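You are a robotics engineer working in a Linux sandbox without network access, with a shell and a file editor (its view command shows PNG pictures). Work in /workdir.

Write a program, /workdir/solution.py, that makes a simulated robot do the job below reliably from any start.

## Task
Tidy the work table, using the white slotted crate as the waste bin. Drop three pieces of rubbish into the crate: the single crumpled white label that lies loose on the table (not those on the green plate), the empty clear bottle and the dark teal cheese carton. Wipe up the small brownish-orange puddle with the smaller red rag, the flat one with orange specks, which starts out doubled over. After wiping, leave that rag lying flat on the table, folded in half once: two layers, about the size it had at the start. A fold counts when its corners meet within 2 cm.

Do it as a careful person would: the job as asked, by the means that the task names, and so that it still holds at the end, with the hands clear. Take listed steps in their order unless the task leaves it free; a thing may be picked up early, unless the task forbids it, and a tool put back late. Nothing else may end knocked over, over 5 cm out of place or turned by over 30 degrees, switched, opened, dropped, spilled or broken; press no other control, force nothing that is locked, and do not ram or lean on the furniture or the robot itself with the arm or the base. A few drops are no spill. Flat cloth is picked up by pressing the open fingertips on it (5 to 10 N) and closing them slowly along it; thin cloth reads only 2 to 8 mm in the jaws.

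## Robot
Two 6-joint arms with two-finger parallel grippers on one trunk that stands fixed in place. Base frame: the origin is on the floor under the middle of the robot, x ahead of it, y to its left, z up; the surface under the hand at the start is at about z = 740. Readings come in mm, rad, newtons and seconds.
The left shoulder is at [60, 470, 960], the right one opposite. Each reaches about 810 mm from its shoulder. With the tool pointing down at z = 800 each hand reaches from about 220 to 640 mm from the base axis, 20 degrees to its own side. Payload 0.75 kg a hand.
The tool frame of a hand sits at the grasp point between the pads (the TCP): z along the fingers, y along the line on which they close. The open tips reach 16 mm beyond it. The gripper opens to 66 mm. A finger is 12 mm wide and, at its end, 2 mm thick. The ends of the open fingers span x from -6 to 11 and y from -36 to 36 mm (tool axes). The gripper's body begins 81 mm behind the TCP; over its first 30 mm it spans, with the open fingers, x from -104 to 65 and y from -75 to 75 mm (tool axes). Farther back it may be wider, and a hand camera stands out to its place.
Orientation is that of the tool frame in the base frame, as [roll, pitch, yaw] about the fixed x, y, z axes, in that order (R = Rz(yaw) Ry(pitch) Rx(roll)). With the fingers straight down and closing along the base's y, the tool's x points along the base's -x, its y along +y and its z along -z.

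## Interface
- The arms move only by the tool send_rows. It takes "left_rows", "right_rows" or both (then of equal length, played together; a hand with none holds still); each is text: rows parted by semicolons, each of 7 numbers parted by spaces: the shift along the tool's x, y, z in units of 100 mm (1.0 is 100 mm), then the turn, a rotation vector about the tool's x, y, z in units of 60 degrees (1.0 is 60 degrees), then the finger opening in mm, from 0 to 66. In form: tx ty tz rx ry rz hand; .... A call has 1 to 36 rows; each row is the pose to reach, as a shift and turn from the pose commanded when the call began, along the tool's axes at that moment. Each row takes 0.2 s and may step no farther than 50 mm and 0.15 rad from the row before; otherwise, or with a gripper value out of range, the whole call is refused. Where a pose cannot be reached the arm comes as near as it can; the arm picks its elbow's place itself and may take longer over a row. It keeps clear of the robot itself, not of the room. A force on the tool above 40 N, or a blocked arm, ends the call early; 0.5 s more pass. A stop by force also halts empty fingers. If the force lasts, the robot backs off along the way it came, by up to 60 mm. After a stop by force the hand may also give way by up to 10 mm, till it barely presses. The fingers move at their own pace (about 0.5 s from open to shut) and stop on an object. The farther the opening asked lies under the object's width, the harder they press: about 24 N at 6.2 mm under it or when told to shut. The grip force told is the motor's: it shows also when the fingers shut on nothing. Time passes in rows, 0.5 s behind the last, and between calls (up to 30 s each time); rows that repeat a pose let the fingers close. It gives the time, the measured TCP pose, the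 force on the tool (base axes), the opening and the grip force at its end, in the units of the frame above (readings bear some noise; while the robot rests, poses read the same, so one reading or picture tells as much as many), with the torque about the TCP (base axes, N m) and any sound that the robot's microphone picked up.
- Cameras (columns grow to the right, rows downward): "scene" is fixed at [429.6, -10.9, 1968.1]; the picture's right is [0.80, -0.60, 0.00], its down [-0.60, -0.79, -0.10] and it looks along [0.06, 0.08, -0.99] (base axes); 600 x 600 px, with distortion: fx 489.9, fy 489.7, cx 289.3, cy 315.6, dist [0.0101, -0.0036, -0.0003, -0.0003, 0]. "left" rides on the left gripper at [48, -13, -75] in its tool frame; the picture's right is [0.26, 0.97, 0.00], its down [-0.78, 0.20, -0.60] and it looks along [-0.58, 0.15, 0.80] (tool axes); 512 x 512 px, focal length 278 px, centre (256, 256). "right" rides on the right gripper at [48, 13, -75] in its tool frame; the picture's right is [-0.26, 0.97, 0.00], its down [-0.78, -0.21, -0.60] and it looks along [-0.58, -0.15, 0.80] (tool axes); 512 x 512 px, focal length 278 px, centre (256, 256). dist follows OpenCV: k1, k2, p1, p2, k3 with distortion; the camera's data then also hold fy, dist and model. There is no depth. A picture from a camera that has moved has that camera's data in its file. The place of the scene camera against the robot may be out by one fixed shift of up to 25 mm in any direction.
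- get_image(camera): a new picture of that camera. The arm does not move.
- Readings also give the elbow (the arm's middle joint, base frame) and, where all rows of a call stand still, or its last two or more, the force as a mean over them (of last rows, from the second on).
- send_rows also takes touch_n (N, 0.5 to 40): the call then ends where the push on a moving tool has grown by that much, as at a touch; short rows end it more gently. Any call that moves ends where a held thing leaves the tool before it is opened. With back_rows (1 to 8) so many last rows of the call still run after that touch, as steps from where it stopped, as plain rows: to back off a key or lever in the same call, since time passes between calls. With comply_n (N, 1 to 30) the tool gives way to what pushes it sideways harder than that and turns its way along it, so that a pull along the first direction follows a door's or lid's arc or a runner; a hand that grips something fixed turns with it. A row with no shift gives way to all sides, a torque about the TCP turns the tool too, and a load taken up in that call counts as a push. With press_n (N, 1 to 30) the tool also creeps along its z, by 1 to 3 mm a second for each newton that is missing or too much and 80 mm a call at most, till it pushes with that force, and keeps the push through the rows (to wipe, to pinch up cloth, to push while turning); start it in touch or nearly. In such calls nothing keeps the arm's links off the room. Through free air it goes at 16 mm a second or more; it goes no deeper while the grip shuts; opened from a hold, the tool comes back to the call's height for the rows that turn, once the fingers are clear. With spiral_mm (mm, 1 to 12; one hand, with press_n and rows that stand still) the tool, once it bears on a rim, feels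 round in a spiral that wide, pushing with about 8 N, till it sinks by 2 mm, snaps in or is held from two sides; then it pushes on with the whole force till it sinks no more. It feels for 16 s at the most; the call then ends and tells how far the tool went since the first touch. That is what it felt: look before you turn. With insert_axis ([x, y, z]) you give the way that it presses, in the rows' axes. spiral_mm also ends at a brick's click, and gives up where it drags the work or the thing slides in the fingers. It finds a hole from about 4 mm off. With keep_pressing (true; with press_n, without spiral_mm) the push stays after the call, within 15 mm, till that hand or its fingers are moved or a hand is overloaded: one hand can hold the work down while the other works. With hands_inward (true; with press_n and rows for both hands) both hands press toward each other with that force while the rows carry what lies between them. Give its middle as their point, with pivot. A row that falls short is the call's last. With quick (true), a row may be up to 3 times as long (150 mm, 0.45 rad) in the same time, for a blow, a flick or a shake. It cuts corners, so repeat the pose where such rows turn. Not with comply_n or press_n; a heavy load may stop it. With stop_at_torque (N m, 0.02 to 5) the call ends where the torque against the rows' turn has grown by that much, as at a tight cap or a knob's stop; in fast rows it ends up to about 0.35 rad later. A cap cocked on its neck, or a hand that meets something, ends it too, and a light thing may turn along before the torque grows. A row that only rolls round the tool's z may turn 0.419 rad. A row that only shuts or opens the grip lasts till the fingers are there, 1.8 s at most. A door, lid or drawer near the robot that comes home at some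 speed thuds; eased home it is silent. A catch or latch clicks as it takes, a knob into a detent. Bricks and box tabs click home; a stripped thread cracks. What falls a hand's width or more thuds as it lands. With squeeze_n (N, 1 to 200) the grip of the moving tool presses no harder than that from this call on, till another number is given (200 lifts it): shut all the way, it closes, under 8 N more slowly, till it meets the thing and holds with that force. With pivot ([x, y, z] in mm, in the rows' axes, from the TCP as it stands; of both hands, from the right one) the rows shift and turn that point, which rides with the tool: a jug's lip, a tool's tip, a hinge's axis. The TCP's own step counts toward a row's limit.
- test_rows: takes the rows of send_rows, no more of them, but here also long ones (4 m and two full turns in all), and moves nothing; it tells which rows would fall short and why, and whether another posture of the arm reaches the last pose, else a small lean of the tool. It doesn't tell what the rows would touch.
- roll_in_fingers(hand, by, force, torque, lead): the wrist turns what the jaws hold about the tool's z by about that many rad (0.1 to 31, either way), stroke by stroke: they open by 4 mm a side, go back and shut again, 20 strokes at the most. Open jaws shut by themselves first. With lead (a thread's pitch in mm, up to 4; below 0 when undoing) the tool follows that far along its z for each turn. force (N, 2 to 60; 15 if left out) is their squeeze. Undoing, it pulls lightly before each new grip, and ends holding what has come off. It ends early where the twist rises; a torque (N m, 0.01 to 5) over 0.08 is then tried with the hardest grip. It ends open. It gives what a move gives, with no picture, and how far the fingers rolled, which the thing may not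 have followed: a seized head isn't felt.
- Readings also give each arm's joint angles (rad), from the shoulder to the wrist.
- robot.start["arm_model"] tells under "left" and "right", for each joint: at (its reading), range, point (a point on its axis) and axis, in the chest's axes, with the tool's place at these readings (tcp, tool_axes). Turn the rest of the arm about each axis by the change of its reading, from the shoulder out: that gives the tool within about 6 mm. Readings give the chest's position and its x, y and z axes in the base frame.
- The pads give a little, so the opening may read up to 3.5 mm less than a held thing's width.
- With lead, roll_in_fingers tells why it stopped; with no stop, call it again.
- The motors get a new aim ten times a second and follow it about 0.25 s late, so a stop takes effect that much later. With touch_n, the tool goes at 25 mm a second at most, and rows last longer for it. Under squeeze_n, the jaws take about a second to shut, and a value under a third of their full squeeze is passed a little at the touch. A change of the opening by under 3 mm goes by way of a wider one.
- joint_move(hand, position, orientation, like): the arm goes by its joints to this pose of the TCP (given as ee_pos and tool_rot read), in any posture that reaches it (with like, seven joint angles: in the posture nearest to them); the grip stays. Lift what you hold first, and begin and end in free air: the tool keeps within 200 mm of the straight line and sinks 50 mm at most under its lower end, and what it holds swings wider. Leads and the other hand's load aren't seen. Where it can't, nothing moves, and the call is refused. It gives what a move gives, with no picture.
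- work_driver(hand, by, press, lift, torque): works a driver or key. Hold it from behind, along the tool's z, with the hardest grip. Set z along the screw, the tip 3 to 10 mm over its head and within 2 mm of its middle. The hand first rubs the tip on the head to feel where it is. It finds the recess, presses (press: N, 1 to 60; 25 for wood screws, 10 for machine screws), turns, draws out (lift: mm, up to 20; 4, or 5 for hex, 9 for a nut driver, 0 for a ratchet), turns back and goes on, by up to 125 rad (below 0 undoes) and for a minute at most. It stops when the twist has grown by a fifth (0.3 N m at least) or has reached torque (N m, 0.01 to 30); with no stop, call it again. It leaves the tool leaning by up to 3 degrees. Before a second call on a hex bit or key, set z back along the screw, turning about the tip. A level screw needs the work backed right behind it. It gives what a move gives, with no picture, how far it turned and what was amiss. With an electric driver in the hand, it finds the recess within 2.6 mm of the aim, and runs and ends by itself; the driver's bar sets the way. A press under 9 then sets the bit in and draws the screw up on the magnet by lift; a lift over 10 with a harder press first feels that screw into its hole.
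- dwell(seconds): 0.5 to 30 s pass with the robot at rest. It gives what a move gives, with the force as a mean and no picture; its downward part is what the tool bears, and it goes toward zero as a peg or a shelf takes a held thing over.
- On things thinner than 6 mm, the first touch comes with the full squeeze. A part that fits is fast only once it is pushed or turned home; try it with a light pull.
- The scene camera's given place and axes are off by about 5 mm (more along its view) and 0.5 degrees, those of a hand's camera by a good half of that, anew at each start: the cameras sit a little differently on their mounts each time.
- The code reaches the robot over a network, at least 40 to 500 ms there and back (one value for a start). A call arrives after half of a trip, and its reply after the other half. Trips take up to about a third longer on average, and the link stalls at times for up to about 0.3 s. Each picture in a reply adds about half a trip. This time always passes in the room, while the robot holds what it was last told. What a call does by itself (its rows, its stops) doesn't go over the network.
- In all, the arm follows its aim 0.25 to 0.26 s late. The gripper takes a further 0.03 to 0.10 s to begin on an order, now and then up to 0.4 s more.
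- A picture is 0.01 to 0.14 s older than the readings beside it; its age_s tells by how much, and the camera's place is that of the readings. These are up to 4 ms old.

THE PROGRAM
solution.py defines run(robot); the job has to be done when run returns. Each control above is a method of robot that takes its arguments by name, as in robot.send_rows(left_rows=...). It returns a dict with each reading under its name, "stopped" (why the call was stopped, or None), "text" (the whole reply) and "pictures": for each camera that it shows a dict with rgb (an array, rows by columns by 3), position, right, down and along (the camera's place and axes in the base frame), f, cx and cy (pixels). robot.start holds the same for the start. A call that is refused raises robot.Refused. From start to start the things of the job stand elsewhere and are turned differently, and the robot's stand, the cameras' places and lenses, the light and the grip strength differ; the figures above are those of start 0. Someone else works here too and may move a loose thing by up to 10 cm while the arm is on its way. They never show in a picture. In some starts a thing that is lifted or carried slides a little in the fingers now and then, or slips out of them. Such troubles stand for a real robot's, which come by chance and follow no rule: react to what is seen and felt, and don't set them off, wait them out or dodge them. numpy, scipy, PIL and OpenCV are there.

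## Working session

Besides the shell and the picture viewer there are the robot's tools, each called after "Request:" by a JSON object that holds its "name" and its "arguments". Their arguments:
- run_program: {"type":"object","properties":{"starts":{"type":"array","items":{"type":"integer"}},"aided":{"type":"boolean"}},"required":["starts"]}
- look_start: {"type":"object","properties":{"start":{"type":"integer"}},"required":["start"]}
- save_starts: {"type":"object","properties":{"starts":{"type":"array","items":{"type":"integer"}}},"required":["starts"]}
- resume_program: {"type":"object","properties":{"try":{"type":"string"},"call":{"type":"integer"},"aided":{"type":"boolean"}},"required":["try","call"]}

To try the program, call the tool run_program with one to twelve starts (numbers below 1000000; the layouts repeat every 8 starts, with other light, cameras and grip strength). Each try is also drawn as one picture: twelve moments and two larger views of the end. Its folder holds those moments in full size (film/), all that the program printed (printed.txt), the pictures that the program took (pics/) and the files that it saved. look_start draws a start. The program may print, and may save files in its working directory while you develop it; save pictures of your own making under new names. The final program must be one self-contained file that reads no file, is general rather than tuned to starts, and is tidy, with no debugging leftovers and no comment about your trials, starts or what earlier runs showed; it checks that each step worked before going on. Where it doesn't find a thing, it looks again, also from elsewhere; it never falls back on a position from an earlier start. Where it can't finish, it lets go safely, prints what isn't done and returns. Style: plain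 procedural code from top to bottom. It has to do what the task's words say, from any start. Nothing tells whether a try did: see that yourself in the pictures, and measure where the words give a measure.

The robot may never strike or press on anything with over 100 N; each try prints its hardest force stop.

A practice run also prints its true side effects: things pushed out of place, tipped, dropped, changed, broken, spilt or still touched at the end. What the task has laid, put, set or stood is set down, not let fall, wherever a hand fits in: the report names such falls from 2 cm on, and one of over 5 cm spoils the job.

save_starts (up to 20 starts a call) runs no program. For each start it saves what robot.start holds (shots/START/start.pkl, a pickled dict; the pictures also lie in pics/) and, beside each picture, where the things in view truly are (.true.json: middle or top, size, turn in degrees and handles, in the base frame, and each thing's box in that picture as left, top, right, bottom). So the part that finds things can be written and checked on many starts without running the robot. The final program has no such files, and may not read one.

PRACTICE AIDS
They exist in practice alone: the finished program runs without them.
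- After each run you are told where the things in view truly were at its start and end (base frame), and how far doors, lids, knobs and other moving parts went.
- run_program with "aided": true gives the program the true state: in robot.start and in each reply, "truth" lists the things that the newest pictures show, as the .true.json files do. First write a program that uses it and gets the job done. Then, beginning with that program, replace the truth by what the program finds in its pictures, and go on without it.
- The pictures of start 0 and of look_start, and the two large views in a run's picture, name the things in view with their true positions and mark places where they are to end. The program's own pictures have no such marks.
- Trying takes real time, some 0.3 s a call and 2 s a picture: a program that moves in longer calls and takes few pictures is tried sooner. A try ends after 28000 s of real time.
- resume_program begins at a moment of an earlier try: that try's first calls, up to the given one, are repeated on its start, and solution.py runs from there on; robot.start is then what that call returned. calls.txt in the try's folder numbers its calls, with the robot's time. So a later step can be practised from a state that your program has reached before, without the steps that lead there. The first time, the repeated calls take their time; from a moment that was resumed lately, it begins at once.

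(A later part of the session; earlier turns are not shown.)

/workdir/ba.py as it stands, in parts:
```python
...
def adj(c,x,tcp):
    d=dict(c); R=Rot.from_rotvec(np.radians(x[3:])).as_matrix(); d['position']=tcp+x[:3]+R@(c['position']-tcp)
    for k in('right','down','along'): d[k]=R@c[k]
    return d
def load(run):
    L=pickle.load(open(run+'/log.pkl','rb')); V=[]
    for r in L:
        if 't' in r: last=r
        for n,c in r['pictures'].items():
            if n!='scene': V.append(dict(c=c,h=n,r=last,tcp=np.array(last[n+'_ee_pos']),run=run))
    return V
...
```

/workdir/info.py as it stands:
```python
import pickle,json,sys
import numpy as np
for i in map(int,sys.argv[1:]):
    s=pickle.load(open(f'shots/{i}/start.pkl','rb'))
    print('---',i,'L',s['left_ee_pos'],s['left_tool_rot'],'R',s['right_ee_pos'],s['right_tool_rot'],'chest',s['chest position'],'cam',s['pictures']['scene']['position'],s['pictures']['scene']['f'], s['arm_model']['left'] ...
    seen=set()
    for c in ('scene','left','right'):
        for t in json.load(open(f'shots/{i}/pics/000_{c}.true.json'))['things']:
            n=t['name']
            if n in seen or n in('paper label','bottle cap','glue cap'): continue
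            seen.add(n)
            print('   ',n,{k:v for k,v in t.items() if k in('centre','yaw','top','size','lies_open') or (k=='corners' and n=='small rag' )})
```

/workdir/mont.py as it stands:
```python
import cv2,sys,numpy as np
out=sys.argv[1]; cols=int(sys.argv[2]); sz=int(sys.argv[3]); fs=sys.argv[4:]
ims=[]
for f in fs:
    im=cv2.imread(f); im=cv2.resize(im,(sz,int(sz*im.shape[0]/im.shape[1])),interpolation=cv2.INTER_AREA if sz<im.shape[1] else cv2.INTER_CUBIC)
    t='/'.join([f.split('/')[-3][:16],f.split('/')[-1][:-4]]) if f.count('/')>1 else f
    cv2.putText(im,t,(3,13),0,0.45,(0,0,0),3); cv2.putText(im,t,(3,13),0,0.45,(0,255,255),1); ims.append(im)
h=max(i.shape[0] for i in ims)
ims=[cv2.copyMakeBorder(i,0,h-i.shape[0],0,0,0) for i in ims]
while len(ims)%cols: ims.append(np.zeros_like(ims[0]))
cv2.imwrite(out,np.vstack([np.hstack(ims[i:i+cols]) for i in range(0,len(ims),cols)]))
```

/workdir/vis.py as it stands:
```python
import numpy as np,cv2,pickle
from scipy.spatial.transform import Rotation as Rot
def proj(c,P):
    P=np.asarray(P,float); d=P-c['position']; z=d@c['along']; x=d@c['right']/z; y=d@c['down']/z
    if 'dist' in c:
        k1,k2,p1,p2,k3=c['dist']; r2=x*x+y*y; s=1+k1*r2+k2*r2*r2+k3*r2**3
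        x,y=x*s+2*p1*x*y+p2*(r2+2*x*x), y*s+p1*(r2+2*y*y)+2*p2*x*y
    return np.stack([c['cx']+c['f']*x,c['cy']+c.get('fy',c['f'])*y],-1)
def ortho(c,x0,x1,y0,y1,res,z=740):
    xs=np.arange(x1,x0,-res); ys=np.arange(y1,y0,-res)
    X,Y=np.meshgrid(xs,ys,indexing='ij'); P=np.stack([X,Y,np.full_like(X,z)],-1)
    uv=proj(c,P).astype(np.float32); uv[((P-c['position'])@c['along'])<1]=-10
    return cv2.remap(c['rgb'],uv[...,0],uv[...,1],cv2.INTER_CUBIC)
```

```bash
cd /workdir; cat > ba2.py <<'E'
from ba import *
import scipy.sparse as sp, scipy.sparse.linalg as spl
V,P,tr=pickle.load(open('ba.pkl','rb'))
ob=np.array([(k,i,*V[i]['f'][1][j]) for k,t in enumerate(tr) for i,j in t]); K=ob[:,0].astype(int); I=ob[:,1].astype(int)
P=np.array([np.median([V[i]['f'][0][j] for i,j in t],0) for t in tr]); n=len(V); X=np.zeros((n,6)); m=len(ob)
def res(X,P):
    e=np.zeros((m,2))
    for i,v in enumerate(V): e[I==i]=proj(adj(v['c'],X[i],v['tcp']),P[K[I==i]])-ob[I==i,2:]
    return e
for it in range(25):
    e=res(X,P); s=max(0.6,8*0.75**it); w=1/np.sqrt(1+(e**2).sum(1)/s**2)/0.5
    rows=[];cols=[];vals=[]
    for a in range(9):
        d=np.zeros(9); d[a]=1e-3; J=(res(X+d[:6],P+d[6:])-e)/1e-3
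        for b in(0,1): rows.append(2*np.arange(m)+b); cols.append(6*I+a if a<6 else 6*n+3*K+a-6); vals.append(J[:,b]*w)
    J=sp.csr_matrix((np.concatenate(vals),(np.concatenate(rows),np.concatenate(cols))),shape=(2*m,6*n+3*len(P)))
    wz=1/(1+((P[:,2]-742)/3)**2)/30
    W=np.r_[np.tile(1/np.array([8,8,8,6,6,6.])**2,n),np.c_[wz*0+1e-6,wz*0+1e-6,wz+1e-4].ravel()]
    x=np.r_[X.ravel(),((P-742)*[0,0,1]).ravel()]
    d=spl.spsolve((J.T@J+sp.diags(W)).tocsc(),-(J.T@(e*w[:,None]).ravel()+W*x))
    X+=d[:6*n].reshape(n,6); P+=d[6*n:].reshape(-1,3)
print(np.median(abs(e)))
for i,v in enumerate(V): v['x']=X[i]
pickle.dump((V,P,tr),open('ba2.pkl','wb'))
for i in range(21):
    v=V[i]; print(v['h'][0],*v['tcp'].round().astype(int),' | '.join(' '.join(f'{a:.0f}' for a in V[i+21*k]['x'][:3])+' ; '+' '.join(f'{a:.1f}' for a in V[i+21*k]['x'][3:]) for k in range(3)),sep='\t')
ims=[ortho(adj(V[i]['c'],X[i],V[i]['tcp']),250,520,-130,240,0.5,742).copy() for i in (0,13)]
for o in ims:
    for p in [[278.0, -24.0], [300.0, -20.0], [465.0, -64.0], [446.0, -92.0],[490,-9],[279,32],[342,220],[338,184],[378,180],[382,216]]: cv2.circle(o,(int((240-p[1])*2),int((520-p[0])*2)),2,(0,255,255),-1)
cv2.imwrite('v/a.png',np.hstack(ims)[...,::-1])
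E
time python3 ba2.py
```

```text
0.11528557766649783
r	302	-62	1005	-0 2 0 ; -0.7 -0.4 2.5 | 6 -4 -2 ; -1.0 -0.4 2.5 | 4 -0 -3 ; -1.0 -0.2 2.3
r	380	-160	941	-3 2 -1 ; -0.9 -0.0 2.9 | 3 -4 -3 ; -1.2 -0.0 2.8 | 1 -1 -4 ; -1.1 0.1 2.6
r	349	-41	905	-2 2 -0 ; -0.8 -0.3 2.8 | 4 -4 -2 ; -1.1 -0.3 2.8 | 1 -1 -3 ; -1.0 -0.1 2.6
r	340	-38	840	-4 2 0 ; -0.6 -0.2 3.1 | 3 -4 -2 ; -0.9 -0.3 3.1 | 0 -1 -3 ; -0.9 -0.1 2.9
r	419	-99	834	-5 2 -1 ; -0.8 -0.0 3.1 | 1 -4 -3 ; -1.1 -0.1 3.1 | -1 -1 -4 ; -1.0 0.1 2.9
r	380	-61	849	-5 0 -0 ; -0.8 0.2 2.9 | 2 -1 -3 ; -0.8 0.0 3.0 | 0 -1 -4 ; -1.0 0.1 2.8
r	398	-198	850	-5 -0 -1 ; -0.9 0.8 3.3 | 0 1 -3 ; -0.7 0.7 3.3 | -1 -0 -4 ; -1.1 0.5 3.0
r	380	-60	854	-2 2 -1 ; -1.0 -0.2 3.0 | -0 -5 -2 ; -1.4 -0.0 3.0 | 0 -0 -3 ; -1.1 0.0 2.8
r	378	-31	837	-7 1 -2 ; -1.1 -0.6 3.2 | 1 -0 -2 ; -1.2 -0.8 3.1 | -1 -0 -4 ; -1.2 -0.6 3.0
r	329	-98	854	-3 2 -1 ; 0.3 0.1 2.9 | 2 -5 -4 ; 0.1 0.0 3.0 | -0 -1 -3 ; -0.0 0.3 2.8
r	447	-298	890	-6 2 -0 ; -1.2 0.8 3.1 | 0 -4 -3 ; -1.5 0.7 3.1 | -3 -1 -3 ; -1.4 1.0 2.9
r	300	-22	805	-4 3 1 ; -0.5 -0.1 3.2 | 3 -2 -1 ; -0.6 -0.3 3.2 | 0 -0 -2 ; -0.7 -0.1 3.0
l	299	102	1003	8 1 -6 ; 1.3 1.1 -1.4 | 1 0 1 ; 1.4 1.1 -1.1 | 1 -0 1 ; 1.3 1.4 -1.7
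l	330	128	955	7 0 -6 ; 1.4 1.2 -1.4 | -0 -0 1 ; 1.4 1.2 -1.1 | -0 -1 1 ; 1.3 1.5 -1.7
l	302	20	901	6 2 -7 ; 1.4 1.0 -1.4 | -1 1 0 ; 1.4 1.0 -1.1 | -2 0 1 ; 1.3 1.3 -1.6
l	320	18	833	4 2 -7 ; 1.4 0.9 -1.5 | -3 1 0 ; 1.5 1.0 -1.1 | -3 1 0 ; 1.4 1.3 -1.7
l	378	42	835	3 -3 -8 ; 1.3 1.1 -1.5 | -2 4 -1 ; 1.1 1.1 -1.1 | -3 3 -1 ; 1.5 1.3 -1.7
l	349	55	863	3 -3 -7 ; 1.3 1.2 -1.5 | 0 4 1 ; 1.2 1.2 -1.1 | 0 4 1 ; 1.6 1.3 -1.7
l	322	2	853	3 4 -7 ; 1.5 1.0 -1.4 | -2 -1 -0 ; 1.6 1.1 -1.1 | -2 -2 0 ; 1.2 1.2 -1.7
l	299	140	831	5 2 -5 ; 1.2 1.2 -1.6 | -2 1 2 ; 1.3 1.2 -1.3 | -2 0 2 ; 1.2 1.5 -1.8
l	330	48	852	2 1 -7 ; 1.0 1.1 -1.7 | -1 1 2 ; 1.1 1.2 -1.4 | -2 -0 2 ; 0.8 1.5 -1.9
real	2m23.868s
user	2m18.706s
sys	0m5.250s
```

View /workdir/v/a.png

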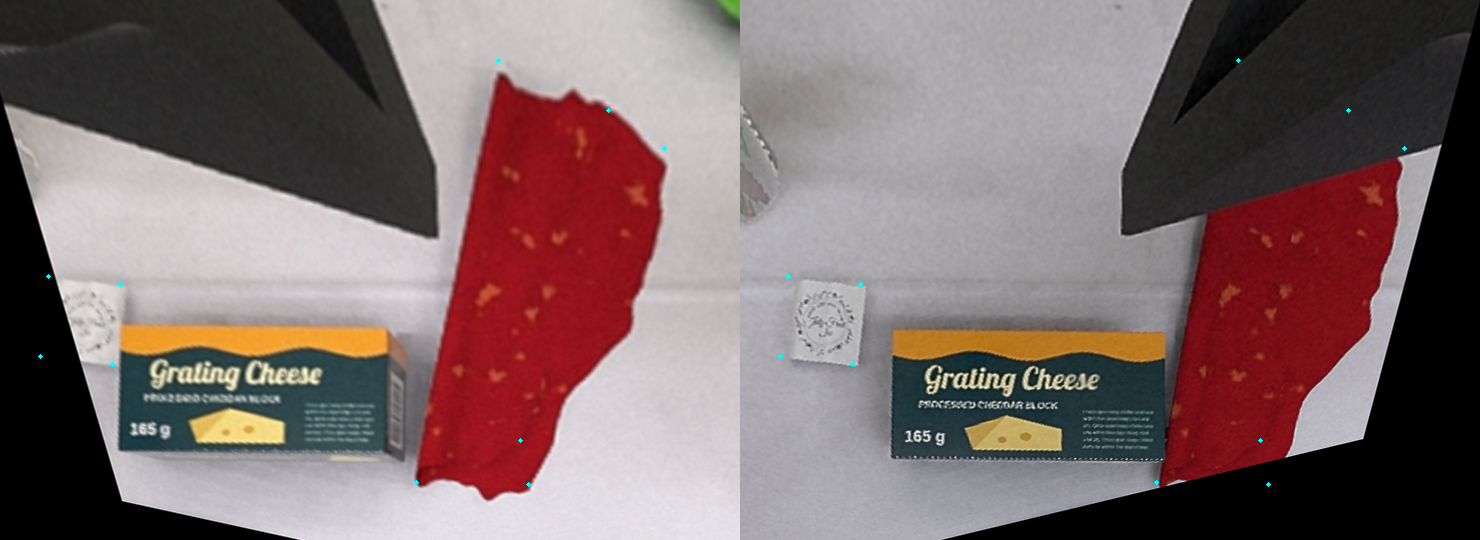

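```bash
cd /workdir; cat > kin.py <<'E'
import numpy as np,pickle
from scipy.spatial.transform import Rotation as Rot
J6=[0,1,3,4,5,6]
def model(s,h):
    m=s['arm_model'][h]; c=np.array(s['chest position'])
    return dict(at=np.array(m['at'])[J6],pt=np.array(m['point'])[J6]+c,ax=np.array(m['axis'])[J6],tcp=np.array(m['tcp'])+c,R=Rot.from_matrix(np.array(m['tool_axes']).T).as_matrix(),rng=np.array(m['range'])[J6])
def fk(m,q):
    R=np.eye(3);t=np.zeros(3);ax=[];pt=[]
    for a,p,d in zip(m['ax'],m['pt'],q-m['at']):
        ax.append(R@a);pt.append(R@p+t); Q=Rot.from_rotvec(a/np.linalg.norm(a)*d).as_matrix(); t=t+R@(p-Q@p); R=R@Q
    p=R@m['tcp']+t; ax=np.array(ax)
    return p,R@m['R'],np.vstack([np.cross(ax,p-np.array(pt)).T,ax.T])
def ik(m,p,R,q):
    for _ in range(30):
        a,A,J=fk(m,q); e=np.r_[p-a,Rot.from_matrix(R@A.T).as_rotvec()]
        d=np.linalg.solve(J,e); q=q+d*min(1,0.3/abs(d).max())
        if abs(d).max()<1e-6: break
    return q
E
python3 - <<'E'
from kin import *
np.set_printoptions(suppress=True,linewidth=200)
s=pickle.load(open('shots/0/start.pkl','rb')); L=[r for r in pickle.load(open('runs/004_start0/log.pkl','rb')) if 't' in r]
for h in('right','left'):
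    m=model(s,h); qp=m['at']; last=None
    for r in L:
        p,R=r['cmd'][h]
        if last is not None and np.allclose(p,last): continue
        last=p
        q=np.array(r[h+'_joint angles'])[J6]; a,A,J=fk(m,q); qc=ik(m,p,R,q)
        Jm=J.copy(); Jm[:3]/=1000; tau=Jm.T@np.r_[r[h+'_contact_force'],r[h+'_torque']]
        print(h[0],'fk',(a-r[h+'_ee_pos']).round(1),'dq',((qc-qp)*1000).round().astype(int),'err',((qc-q)*1000).round().astype(int),'tau',tau.round(1)); qp=q
E
```

```text
r fk [0.4 0.2 0.4] dq [ 1 -2  3 -1 -2  2] err [ 1 -1  2  2  0  1] tau [ 0.6 -1.6 -2.8  0.3 -1.6 -0. ]
r fk [-0.1 -0.3 -0.3] dq [-727 -997 1235    2 -249 -727] err [  7 -13  15 -10  -3   8] tau [ 0.1 -0.3 -3.6  0.1 -2.4  0. ]
r fk [-0.2 -0.4  0.1] dq [ 695  922 -884   -9  -39  697] err [ 6  7  6 -2 -8 10] tau [-0.1  0.7  3.9  0.1  2.9 -0. ]
r fk [-0.1  0.4  0.4] dq [-265  -72  299   -2 -221 -262] err [  2 -23   8  -6  -6   5] tau [-0.1  0.2 -5.  -0.2 -3.6  0. ]
r fk [ 0.3 -0.1  0.2] dq [ 210  278 -320   -6   20  213] err [  2  16 -11  -4   2   5] tau [-0.6  1.6  4.9 -0.2  3.2  0. ]
r fk [ 0.6 -0.1  0.1] dq [  18   80  119   -4 -192   21] err [ 1 19  2 -4 -7  2] tau [-0.5 -2.6 -1.7 -0.1 -0.   0. ]
r fk [ 0.2 -0.4 -0.3] dq [-194   29  -18   -4    3 -193] err [ 0 10 -6 -6  3  2] tau [ 0.2  1.8  5.4 -0.   3.3 -0. ]
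r fk [ 0.8 -0.2  0.1] dq [ 109   -4  -51   -7   63 -936] err [ 4 -4  3 -3 -3  1] tau [-0.4  2.2  4.4 -0.2  2.4  0. ]
r fk [-0.2 -0.   0. ] dq [-232 -287  466   -4 -184 -759] err [ -2 -25   5 -11  -1   2] tau [ 0.3 -0.1 -4.8  0.1 -3.  -0. ]
r fk [-0.4  0.4  0.4] dq [ 234  257 -457   -9  178 2682] err [ 0 13 -8 -4  6  7] tau [-0.2  1.5  5.3 -0.1  3.6 -0. ]
r fk [-0.2 -0.  -0.3] dq [   47  -147   354   -68  -628 -1647] err [ -1 -27   6  -5  -5   6] tau [ 0.8  1.7 -3.   0.1 -2.1 -0. ]
r fk [-0.3  0.1 -0.1] dq [-149  133 -288  370  879  605] err [-5  7  4  0 -6  8] tau [ 1.5  1.1  4.9 -0.4  3.1 -0. ]
r fk [-0.2 -0.3 -0.5] dq [-401 -361  386 -312 -337 -307] err [  1 -24  -2 -19   0  10] tau [ 0.2  0.2 -4.8  0.3 -3.2  0.1]
r fk [ 0.5 -0.1 -0.1] dq [ 671  387 -349  -18  -64  331] err [  4  22 -22  -4  12   7] tau [-0.5  1.5  5.5 -0.   3.4  0. ]
r fk [ 0.4 -0.3 -0. ] dq [ -724 -1171  1037    -5   146  -372] err [  4 -19   7 -16  14  12] tau [-0.1 -0.3 -3.9  0.1 -2.8  0. ]
l fk [0.1 0.1 0.1] dq [-515 -613  801   -1 -198 -514] err [  3 -11  -1  -5   7   7] tau [ 0.1 -0.1 -3.1  0.  -1.3  0. ]
l fk [-0.2 -0.1  0.5] dq [ 645  799 -708   -4  -96  649] err [-1 10 -4  3 -2  2] tau [-0.3  1.5  5.3 -0.   3.  -0. ]
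l fk [ 0.5  0.6 -0.3] dq [ -97   18  153    3 -167  -94] err [-2  6  8  3 -4 -3] tau [ 0.2 -2.3 -2.1  0.1 -0.1  0. ]
l fk [ 0.1  0.2 -0.6] dq [ 179  312 -318    3   16  178] err [ 1 -1  5  4 -2  5] tau [ 0.2  2.1  6.   0.1  3.7 -0. ]
l fk [ 0.4  0.4 -0.2] dq [ -33  118   35    4 -151  -29] err [-2  1 10  4 -6 -3] tau [ 0.2 -1.8 -0.7  0.2  0.4  0.1]
l fk [-0.1 -0.5  0.3] dq [ -125   -85   107    28  -190 -1186] err [ -5 -32   8   9  -7  -8] tau [-0.2 -0.2 -5.  -0.1 -3.5 -0. ]
l fk [ 0.5 -0.2  0.2] dq [  38  -44  -88  -17  274 -475] err [  4 -32  -3  -1  -3   2] tau [-0.6  3.8  2.  -0.1 -0.4  0. ]
l fk [-0.5 -0.   0.3] dq [ 103  104 -146    1    4 2369] err [ 3 10 -8  3  0  5] tau [-0.3  2.3  6.  -0.1  4.  -0. ]
l fk [ 0.3  0.1 -0.3] dq [-121 -373  713    3 -338 -817] err [ -2 -33  15   1  -8  -5] tau [ 0.2 -0.1 -4.9  0.  -2.8  0. ]
l fk [1.  0.2 0.2] dq [ -74  424 -781  330  623 -126] err [-4  1 10  9 -2 -4] tau [ 1.7  2.3  6.  -0.4  4.1 -0. ]
```

```bash
cd /workdir
cat > xlib.py <<'E'
import numpy as np, pickle, time
from scipy.spatial.transform import Rotation as Rot
np.set_printoptions(suppress=True,precision=1,linewidth=200)
LOG=[]; S={}
def pose(h): r=S['r']; return np.array(r[h+'_ee_pos']), Rot.from_euler('xyz',r[h+'_tool_rot']).as_matrix()
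def down(yaw=0,tilt=0,toward=None):
    t=np.radians(yaw if toward is None else toward)
    return Rot.from_rotvec(np.radians(tilt)*np.array([np.sin(t),-np.cos(t),0])).as_matrix()@Rot.from_euler('z',yaw,degrees=True).as_matrix()@np.diag([-1.,1,-1])
def init(robot):
    S.update(robot=robot,r=robot.start); S['cmd']={h:pose(h) for h in('left','right')}; S['g']={h:66 if robot.start[h+'_grip_width']>60 else 0 for h in('left','right')}
def rowtext(h,ps):
    p0,R0=S['cmd'][h]
    return ';'.join(' '.join(f'{v:.5f}' for v in [*(R0.T@(p-p0)/100),*(Rot.from_matrix(R0.T@R).as_rotvec()/np.radians(60)),g]) for p,R,g in ps)
def send(paths,v=False,**kw):
    r=S['robot'].send_rows(**{h+'_rows':rowtext(h,ps) for h,ps in paths.items()},**kw); S['r']=r; LOG.append(r)
    for h,ps in paths.items():
        S['cmd'][h]=ps[-1][:2]; S['g'][h]=ps[-1][2]
        if r['stopped']: S['cmd'][h]=(pose(h)[0],ps[-1][1])
        elif 'press_n' in kw:
            p,R=ps[-1][:2]; z=R[:,2] if 'insert_axis' not in kw else R@kw['insert_axis']; S['cmd'][h]=(p+z*((pose(h)[0]-p)@z),R)
        if v or r['stopped']: print(' ',h,r['t'],kw,pose(h)[0],'F',r[h+'_contact_force'],'g',r[h+'_grip_width'],r['stopped'],{k:x for k,x in r.items() if not k.startswith(('left','right','chest')) and k not in('t','text','truth','pictures','stopped')})
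    return r
def line(h,p=None,R=None,g=None,step=40,n=1,hold=0):
    p0,R0=S['cmd'][h]; p=p0 if p is None else np.array(p,float); R=R0 if R is None else R; g0=S['g'][h]; g=g0 if g is None else g
    w=Rot.from_matrix(R0.T@R).as_rotvec(); n=int(max(n,np.ceil(np.linalg.norm(p-p0)/step),np.ceil(np.linalg.norm(w)/0.14)))
    return [(p0+(p-p0)*f,R0@Rot.from_rotvec(w*f).as_matrix(),g0+(g-g0)*f) for f in list(np.arange(1,n+1)/n)+[1]*hold]
def move(h,p=None,R=None,g=None,step=40,n=1,hold=0,**kw): return send({h:line(h,p,R,g,step,n,hold)},**kw)
def by(h,d,**kw): return move(h,S['cmd'][h][0]+d,**kw)
def goto(h,p,R=None,g=None,tol=1.5,**kw):
    move(h,p,R,g,**kw)
    for i in range(4):
        e=p-pose(h)[0]
        if np.linalg.norm(e)<tol: break
        by(h,e)
def pic(c):
    r=S['robot'].get_image(camera=c); LOG.append(r); S['truth']={t['name']:t for t in r.get('truth',[])}; return r['pictures'][c]
def rag(tag,c='right'):
    pic(c); t=S['truth'].get('small rag')
    if t is None: print(tag,'not seen'); return
    C=np.array(t['own_corners']); print(tag,'corners',C.astype(int).tolist(),'gaps',np.linalg.norm(C[[0,3]]-C[[1,2]],axis=1),'top',t['top_z'],'open',t['lies_open']); return C
def save(): pickle.dump(LOG,open('log.pkl','wb'))
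E
cat > x.py <<'E'
def run(robot):
    init(robot); h='right'
    move('left',[250,400,1050],down())
    move(h,[380,-60,900],down(-30),g=0); rag('start')
    goto(h,np.array([450,-50,775.]))
    move(h,v=True,hold=8,press_n=2)
    print(S['r']['text'])
    rag('pressed')
    by(h,[-19,-28,0],step=3,press_n=2,v=True)
    rag('dragged')
    by(h,[0,0,40],step=10,v=True)
    goto(h,np.array([350,-40,850.]),down(0),66); C=rag('after')
    goto(h,np.array([385,-22,775.]),down(79),66)
    move(h,v=True,hold=8,press_n=6); rag('pressed')
    by(h,[-25,-70,0],step=6,press_n=6,v=True); rag('d1')
    by(h,[-25,-70,0],step=6,press_n=6,v=True); rag('d2')
    by(h,[-15,-40,0],step=6,press_n=6,v=True); rag('d3')
    by(h,[50,140,0],step=6,press_n=6,v=True); rag('back')
    by(h,[0,0,40],step=10,v=True)
    goto(h,np.array([320,-110,880.]),down(0),66); C=rag('after')
    save()
E
cat xlib.py x.py > solution.py
```

```text
(no output)
```

Request:
{"name": "run_program", "arguments": {"starts": [0], "aided": true}}

```text
start 0: the program ran to its end; ended at 49 s after 40 calls; force stops 0; side effects: none; picture: runs/005_start0/film.png
truly, at the start (base frame, mm): crumpled label middle [360.0, 200.0, 742.0], its own corners [[342.0, 220.0, 740.0], [338.0, 184.0, 742.0], [378.0, 180.0, 742.0], [382.0, 216.0, 740.0]], 100% lying open; slotted crate middle [785.0, 331.0, 812.0], turned -6.0 degrees; empty bottle middle [432.0, 248.0, 817.0], turned -44.0 degrees; cheese carton middle [320.0, 100.0, 757.0], turned -90.0 degrees; small rag middle [380.0, -20.0, 742.0], its own corners [[278.0, -24.0, 740.0], [300.0, -20.0, 743.0], [465.0, -64.0, 744.0], [446.0, -92.0, 740.0]], 69% lying open; white work table top [588.0, -83.0, 740.0], turned -90.0 degrees; bottle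 cap middle [432.0, 248.0, 888.0], turned -44.0 degrees; paper label middle [542.0, -141.0, 751.0], its own corners [[557.0, -165.0, 745.0], [565.0, -126.0, 748.0], [528.0, -119.0, 762.0], [518.0, -157.0, 753.0]], 100% lying open; paper label middle [526.0, -175.0, 750.0], its own corners [[505.0, -192.0, 756.0], [510.0, -152.0, 756.0], [548.0, -157.0, 746.0], [543.0, -197.0, 745.0]], 100% lying open; paper label middle [540.0, -151.0, 751.0], its own corners [[516.0, -141.0, 761.0], [552.0, -126.0, 752.0], [566.0, -162.0, 746.0], [528.0, -177.0, 749.0]], 100% lying open; glue cap middle [461.0, -271.0, 753.0], turned -56.0 degrees; paper label middle [537.0, -206.0, 748.0], its own corners [[516.0, -188.0, 753.0], [520.0, -228.0, 753.0], [559.0, -223.0, 746.0], [554.0, -184.0, 743.0]], 100% lying open; paper label middle [581.0, -115.0, 750.0], its own corners [[608.0, -107.0, 750.0], [573.0, -89.0, 759.0], [554.0, -123.0, 751.0], [589.0, -141.0, 743.0]], 100% lying open; bottle cap middle [690.0, -64.0, 888.0], turned -94.0 degrees; paper label middle [585.0, -125.0, 749.0], its own corners [[605.0, -106.0, 751.0], [604.0, -145.0, 744.0], [564.0, -144.0, 746.0], [566.0, -105.0, 754.0]], 100% lying open; paper label middle [554.0, -193.0, 745.0], its own corners [[566.0, -219.0, 744.0], [529.0, -205.0, 750.0], [543.0, -167.0, 746.0], [580.0, -182.0, 743.0]], 100% lying open
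truly, at the end (base frame, mm): crumpled label middle [360.0, 200.0, 742.0], its own corners [[342.0, 220.0, 740.0], [338.0, 184.0, 742.0], [378.0, 180.0, 742.0], [382.0, 216.0, 740.0]], 100% lying open; slotted crate middle [785.0, 331.0, 812.0], turned -6.0 degrees; empty bottle middle [432.0, 248.0, 817.0], turned -44.0 degrees; cheese carton middle [320.0, 100.0, 757.0], turned -90.0 degrees; small rag middle [342.0, -87.0, 742.0], its own corners [[246.0, -73.0, 740.0], [267.0, -70.0, 743.0], [405.0, -154.0, 744.0], [375.0, -171.0, 742.0]], 66% lying open; white work table top [588.0, -83.0, 740.0], turned -90.0 degrees; glue cap middle [461.0, -271.0, 753.0], turned -56.0 degrees; paper label middle [526.0, -175.0, 750.0], its own corners [[505.0, -192.0, 756.0], [510.0, -152.0, 756.0], [548.0, -157.0, 746.0], [543.0, -197.0, 745.0]], 100% lying open; paper label middle [542.0, -141.0, 751.0], its own corners [[557.0, -165.0, 745.0], [565.0, -126.0, 748.0], [528.0, -119.0, 762.0], [518.0, -157.0, 753.0]], 100% lying open; paper label middle [540.0, -151.0, 751.0], its own corners [[516.0, -141.0, 761.0], [552.0, -126.0, 752.0], [566.0, -162.0, 746.0], [528.0, -177.0, 749.0]], 100% lying open; paper label middle [537.0, -206.0, 748.0], its own corners [[516.0, -188.0, 753.0], [520.0, -228.0, 753.0], [559.0, -223.0, 746.0], [554.0, -184.0, 743.0]], 100% lying open; paper label middle [545.0, -218.0, 748.0], its own corners [[521.0, -204.0, 751.0], [531.0, -242.0, 753.0], [569.0, -233.0, 746.0], [559.0, -194.0, 745.0]], 100% lying open; paper label middle [554.0, -193.0, 745.0], its own corners [[566.0, -219.0, 744.0], [529.0, -205.0, 750.0], [543.0, -167.0, 746.0], [580.0, -182.0, 743.0]], 100% lying open; bottle cap middle [432.0, 248.0, 888.0], turned -44.0 degrees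; paper label middle [565.0, -163.0, 745.0], its own corners [[575.0, -189.0, 744.0], [591.0, -152.0, 744.0], [554.0, -137.0, 749.0], [539.0, -174.0, 748.0]], 100% lying open; paper label middle [567.0, -169.0, 746.0], its own corners [[545.0, -187.0, 746.0], [585.0, -191.0, 744.0], [589.0, -151.0, 745.0], [549.0, -148.0, 749.0]], 100% lying open
 -0.007, -3.14]
left_contact_force: [5.3, -3.1, 2.6]
left_mean force: [6.67, -3.27, 3.2]
left_torque: [0.2, 0.24, 0.06]
left_grip_width: 66.0
left_grip_force: 0.1
left_joint angles: [0.344, -0.515, 0.0, 2.103, 0.005, 1.56, 0.346]
left_elbow: [-30.0, 501.9, 1249.8]
right_ee_pos: [452.0, -48.4, 770.2]
right_tool_rot: [3.137, -0.002, 2.621]
right_contact_force: [-6.7, -7.1, 4.6]
right_mean force: [-7.97, -8.9, 2.13]
right_torque: [-0.35, 0.24, 0.03]
right_grip_width: 0.0
right_grip_force: 19.3
right_joint angles: [0.82, 1.038, 0.0, 0.84, 0.003, 1.258, 1.339]
right_elbow: [257.1, -259.0, 1061.0]
right joints allow a turn about the tool's z of: [1.571, -4.363]
chest position: [0.2, -0.0, 960.0]
chest axes: [[1.0, 0.0, 0.0], [0.0, 1.0, 0.0], [0.0, 0.0, 1.0]]
pressed corners [[278, -24, 740], [300, -20, 743], [465, -64, 744], [446, -92, 740]] gaps [22.6 34.1] top 751.0 open 0.69
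  right 13.6 {'press_n': 2} [436.7 -67.9 758.5] F [13.6, 16.7, 8.7] g 0.0 None {}
dragged corners [[268, -32, 740], [290, -29, 743], [453, -79, 743], [434, -106, 740]] gaps [22.4 33.2] top 750.0 open 0.68
  right 15.0 {} [427.5 -79.1 769. ] F [8.7, 10.7, -7.8] g 0.0 None {}
after corners [[261, -37, 740], [284, -35, 743], [444, -91, 743], [424, -116, 740]] gaps [23.3 32.2] top 751.0 open 0.69
  right 27.1 {'press_n': 6} [388.5 -18.6 762. ] F [-5.9, -8.5, 4.1] g 65.4 None {}
pressed corners [[261, -37, 740], [284, -35, 743], [444, -91, 743], [424, -117, 740]] gaps [23.3 32.9] top 751.0 open 0.69
  right 30.4 {'press_n': 6} [367.8 -78.4 759.3] F [8.6, 14.2, 10.9] g 65.4 None {}
d1 corners [[242, -95, 740], [264, -93, 743], [427, -145, 743], [407, -171, 740]] gaps [22.3 32.9] top 752.0 open 0.68
  right 33.6 {'press_n': 6} [ 344.3 -147.8  759.3] F [8.7, 13.7, 12.8] g 65.4 None {}
d2 corners [[225, -176, 741], [243, -166, 745], [415, -185, 758], [384, -201, 740]] gaps [21.  39.3] top 758.0 open 0.5
  right 35.9 {'press_n': 6} [ 330.1 -187.4  759. ] F [7.4, 11.5, 12.7] g 65.4 None {}
d3 corners [[211, -215, 741], [229, -206, 745], [401, -221, 758], [369, -235, 742]] gaps [20.5 38.4] top 758.0 open 0.49
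  right 41.6 {'press_n': 6} [377.2 -57.8 759.1] F [-11.2, -15.8, 9.8] g 65.7 None {}
back corners [[251, -72, 740], [272, -68, 743], [404, -154, 744], [375, -171, 743]] gaps [21.6 33.6] top 758.0 open 0.65
  right 43.1 {} [370.7 -65.2 771. ] F [4.2, 4.7, -8.0] g 65.4 None {}
after corners [[246, -73, 740], [267, -70, 743], [405, -154, 744], [375, -171, 742]] gaps [21.4 34.5] top 756.0 open 0.66
```

```bash
cd /workdir; d=$(ls -d runs/* | tail -1); python3 mont.py v/a.png 3 450 $(ls $d/pics/*_right.png | tail -n +3)
```

```text
(no output)
```

View /workdir/v/a.png

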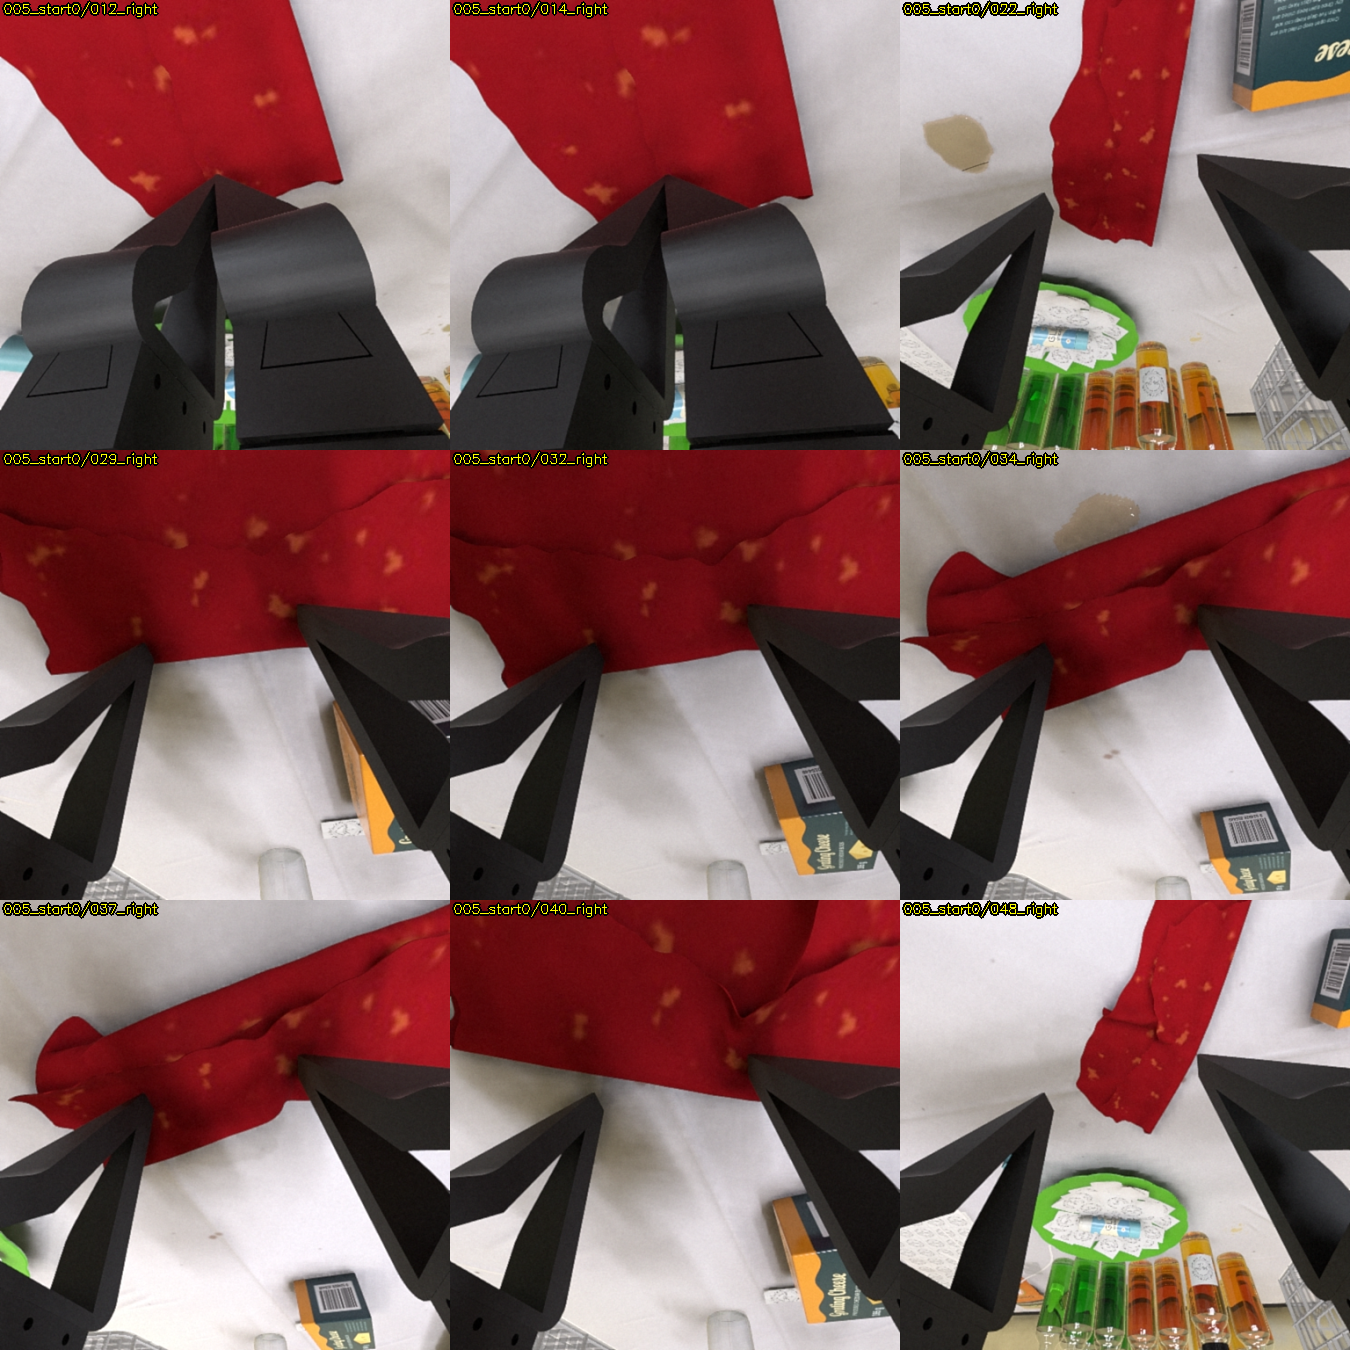

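```bash
cd /workdir; ls runs/005_start0/film; python3 -c "
import cv2
im=cv2.imread('runs/005_start0/film.png'); print(im.shape); h=im.shape[0]; cv2.imwrite('v/a.png',im[h//2:])"
```

```text
00_0s.png
01_5s.png
02_10s.png
03_10s.png
04_16s.png
05_22s.png
06_30s.png
07_36s.png
08_42s.png
09_42s.png
10_47s.png
11_49s.png
(1000, 1280, 3)
```

View /workdir/v/a.png

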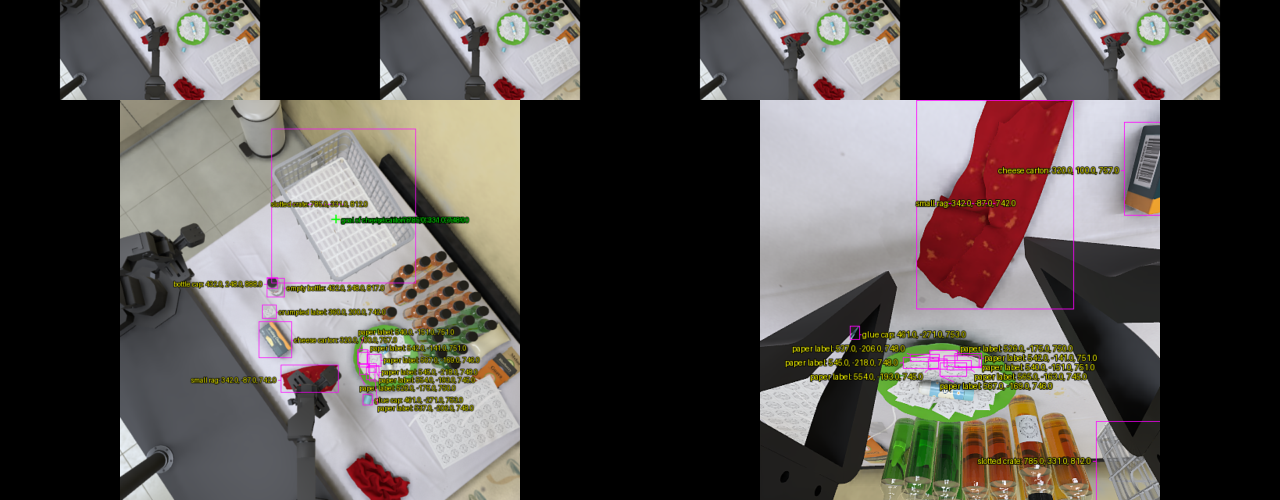

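```bash
cd /workdir; python3 - <<'E'
s=open('xlib.py').read()
s=s.replace("S['cmd'][h]=(p+z*((pose(h)[0]-p)@z),R)","S['cmd'][h]=(p+z*((pose(h)[0]-p)@z+16),R)")
s+='''
def press(h,n=6):
    for i in range(4):
        z=pose(h)[0][2]; move(h,hold=7,press_n=n)
        if i and abs(pose(h)[0][2]-z)<0.7: break
    print(' pressed',h,i,pose(h)[0])
def pinch(h,xy,R,g=30,n=6):
    p=np.r_[xy,741]-16*R[:,2]
    move(h,p+[0,0,50],R,g); goto(h,p+[0,0,14]); press(h,n)
    move(h,g=0,n=10,hold=3,press_n=n,v=True)
def lift(h,dz,**kw):
    p=pose(h)[0]; goto(h,p+[0,0,dz],tol=3,step=10,**kw)
'''
open('xlib.py','w').write(s)
E
cat > x.py <<'E'
def run(robot):
    init(robot); h='right'
    move('left',[300,230,950],down(90,45,-90))
    pinch(h,[385,-68],down(-11))
    rag('pinched'); lift(h,50); rag('up50','left'); lift(h,50); rag('up100','left'); print(S['r']['right_grip_width']);lift(h,50); rag('up150','left')
    by(h,[0,60,0],step=15); by(h,[0,0,-30],step=10); rag('hang','left')
    by(h,[-15,-70,-90],step=6); rag('lay','left')
    goto(h,np.array([365,-120,765.]),step=6); rag('lay2','left')
    move(h,g=40,n=6); rag('open'); lift(h,40)
    goto(h,np.array([310,-70,920.]),down(0),66); C=rag('after')
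    goto(h,np.array([365,-130,900.]),down(79),66); C=rag('after'); rag('after','left')
    save()
E
cat xlib.py x.py > solution.py
```

```text
(no output)
```

Request:
{"name": "run_program", "arguments": {"starts": [0], "aided": true}}

```text
start 0: the program ran to its end; ended at 51 s after 44 calls; force stops 0; side effects: none; picture: runs/006_start0/film.png
truly, at the start (base frame, mm): crumpled label middle [360.0, 200.0, 742.0], its own corners [[342.0, 220.0, 740.0], [338.0, 184.0, 742.0], [378.0, 180.0, 742.0], [382.0, 216.0, 740.0]], 100% lying open; slotted crate middle [785.0, 331.0, 812.0], turned -6.0 degrees; empty bottle middle [432.0, 248.0, 817.0], turned -44.0 degrees; cheese carton middle [320.0, 100.0, 757.0], turned -90.0 degrees; small rag middle [380.0, -20.0, 742.0], its own corners [[278.0, -24.0, 740.0], [300.0, -20.0, 743.0], [465.0, -64.0, 744.0], [446.0, -92.0, 740.0]], 69% lying open; white work table top [588.0, -83.0, 740.0], turned -90.0 degrees; bottle cap middle [432.0, 248.0, 888.0], turned -44.0 degrees; paper label middle [542.0, -141.0, 751.0], its own corners [[557.0, -165.0, 745.0], [565.0, -126.0, 748.0], [528.0, -119.0, 762.0], [518.0, -157.0, 753.0]], 100% lying open; paper label middle [526.0, -175.0, 750.0], its own corners [[505.0, -192.0, 756.0], [510.0, -152.0, 756.0], [548.0, -157.0, 746.0], [543.0, -197.0, 745.0]], 100% lying open; paper label middle [540.0, -151.0, 751.0], its own corners [[516.0, -141.0, 761.0], [552.0, -126.0, 752.0], [566.0, -162.0, 746.0], [528.0, -177.0, 749.0]], 100% lying open; glue cap middle [461.0, -271.0, 753.0], turned -56.0 degrees; paper label middle [537.0, -206.0, 748.0], its own corners [[516.0, -188.0, 753.0], [520.0, -228.0, 753.0], [559.0, -223.0, 746.0],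 [554.0, -184.0, 743.0]], 100% lying open; paper label middle [581.0, -115.0, 750.0], its own corners [[608.0, -107.0, 750.0], [573.0, -89.0, 759.0], [554.0, -123.0, 751.0], [589.0, -141.0, 743.0]], 100% lying open; bottle cap middle [690.0, -64.0, 888.0], turned -94.0 degrees; paper label middle [585.0, -125.0, 749.0], its own corners [[605.0, -106.0, 751.0], [604.0, -145.0, 744.0], [564.0, -144.0, 746.0], [566.0, -105.0, 754.0]], 100% lying open; paper label middle [554.0, -193.0, 745.0], its own corners [[566.0, -219.0, 744.0], [529.0, -205.0, 750.0], [543.0, -167.0, 746.0], [580.0, -182.0, 743.0]], 100% lying open
truly, at the end (base frame, mm): crumpled label middle [360.0, 200.0, 742.0], its own corners [[342.0, 220.0, 740.0], [338.0, 184.0, 742.0], [378.0, 180.0, 742.0], [382.0, 216.0, 740.0]], 100% lying open; slotted crate middle [785.0, 331.0, 812.0], turned -6.0 degrees; empty bottle middle [432.0, 248.0, 817.0], turned -44.0 degrees; cheese carton middle [320.0, 100.0, 757.0], turned -90.0 degrees; small rag middle [364.0, -74.0, 746.0], its own corners [[284.0, -89.0, 755.0], [287.0, -75.0, 743.0], [450.0, -85.0, 744.0], [418.0, -143.0, 747.0]], 61% lying open; white work table top [588.0, -83.0, 740.0], turned -90.0 degrees; bottle cap middle [432.0, 248.0, 888.0], turned -44.0 degrees; paper label middle [526.0, -175.0, 750.0], its own corners [[505.0, -192.0, 756.0], [510.0, -152.0, 756.0], [548.0, -157.0, 746.0], [543.0, -197.0, 745.0]], 100% lying open; glue cap middle [461.0, -271.0, 753.0], turned -56.0 degrees; paper label middle [540.0, -151.0, 751.0], its own corners [[516.0, -141.0, 761.0], [552.0, -126.0, 752.0], [566.0, -162.0, 746.0], [528.0, -177.0, 749.0]], 100% lying open; paper label middle [542.0, -141.0, 751.0], its own corners [[557.0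, -165.0, 745.0], [565.0, -126.0, 748.0], [528.0, -119.0, 762.0], [518.0, -157.0, 753.0]], 100% lying open; paper label middle [537.0, -206.0, 748.0], its own corners [[516.0, -188.0, 753.0], [520.0, -228.0, 753.0], [559.0, -223.0, 746.0], [554.0, -184.0, 743.0]], 100% lying open; paper label middle [545.0, -218.0, 748.0], its own corners [[521.0, -204.0, 751.0], [531.0, -242.0, 753.0], [569.0, -233.0, 746.0], [559.0, -194.0, 745.0]], 100% lying open; paper label middle [554.0, -193.0, 745.0], its own corners [[566.0, -219.0, 744.0], [529.0, -205.0, 750.0], [543.0, -167.0, 746.0], [580.0, -182.0, 743.0]], 100% lying open; paper label middle [565.0, -163.0, 745.0], its own corners [[575.0, -189.0, 744.0], [591.0, -152.0, 744.0], [554.0, -137.0, 749.0], [539.0, -174.0, 748.0]], 100% lying open; paper label middle [567.0, -169.0, 746.0], its own corners [[545.0, -187.0, 746.0], [585.0, -191.0, 744.0], [589.0, -151.0, 745.0], [549.0, -148.0, 749.0]], 100% lying open
 pressed right 1 [386.6 -65.8 757.9]
  right 15.9 {'press_n': 6} [386.7 -64.  758.2] F [-2.9, -1.9, 10.6] g 1.8 None {}
pinched corners [[277, -35, 741], [299, -29, 743], [463, -70, 751], [437, -94, 740]] gaps [22.9 37.1] top 758.0 open 0.62
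up50 corners [[278, -59, 773], [299, -53, 763], [461, -76, 770], [435, -99, 789]] gaps [24.  39.6] top 808.0 open 0.46
up100 corners [[301, -44, 788], [302, -76, 774], [454, -80, 793], [434, -100, 834]] gaps [34.9 49.8] top 853.0 open 0.27
1.8
up150 corners [[300, -48, 840], [302, -79, 826], [456, -78, 846], [434, -100, 886]] gaps [34.1 50.7] top 905.0 open 0.29
hang corners [[308, 9, 819], [310, -24, 806], [458, -13, 831], [435, -39, 868]] gaps [35.5 50.7] top 889.0 open 0.28
lay corners [[301, -93, 754], [293, -64, 753], [438, -68, 744], [406, -113, 766]] gaps [30.1 59.4] top 789.0 open 0.53
lay2 corners [[283, -100, 761], [285, -77, 741], [453, -85, 744], [423, -144, 749]] gaps [30.5 66.4] top 771.0 open 0.6
open corners [[284, -84, 752], [288, -76, 743], [450, -85, 744], [418, -142, 750]] gaps [12.7 65.6] top 770.0 open 0.6
after corners [[284, -89, 755], [287, -75, 743], [450, -85, 744], [418, -143, 747]] gaps [18.7 66.3] top 770.0 open 0.61
after corners [[284, -89, 755], [287, -75, 743], [450, -85, 744], [418, -143, 747]] gaps [18.7 66.3] top 770.0 open 0.61
after corners [[284, -89, 755], [287, -75, 743], [450, -85, 744], [418, -143, 747]] gaps [18.7 66.3] top 770.0 open 0.61
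```

```bash
cd /workdir; d=$(ls -d runs/* | tail -1); python3 mont.py v/a.png 4 380 $(ls $d/pics/*.png | tail -n +4)
```

```text
(no output)
```

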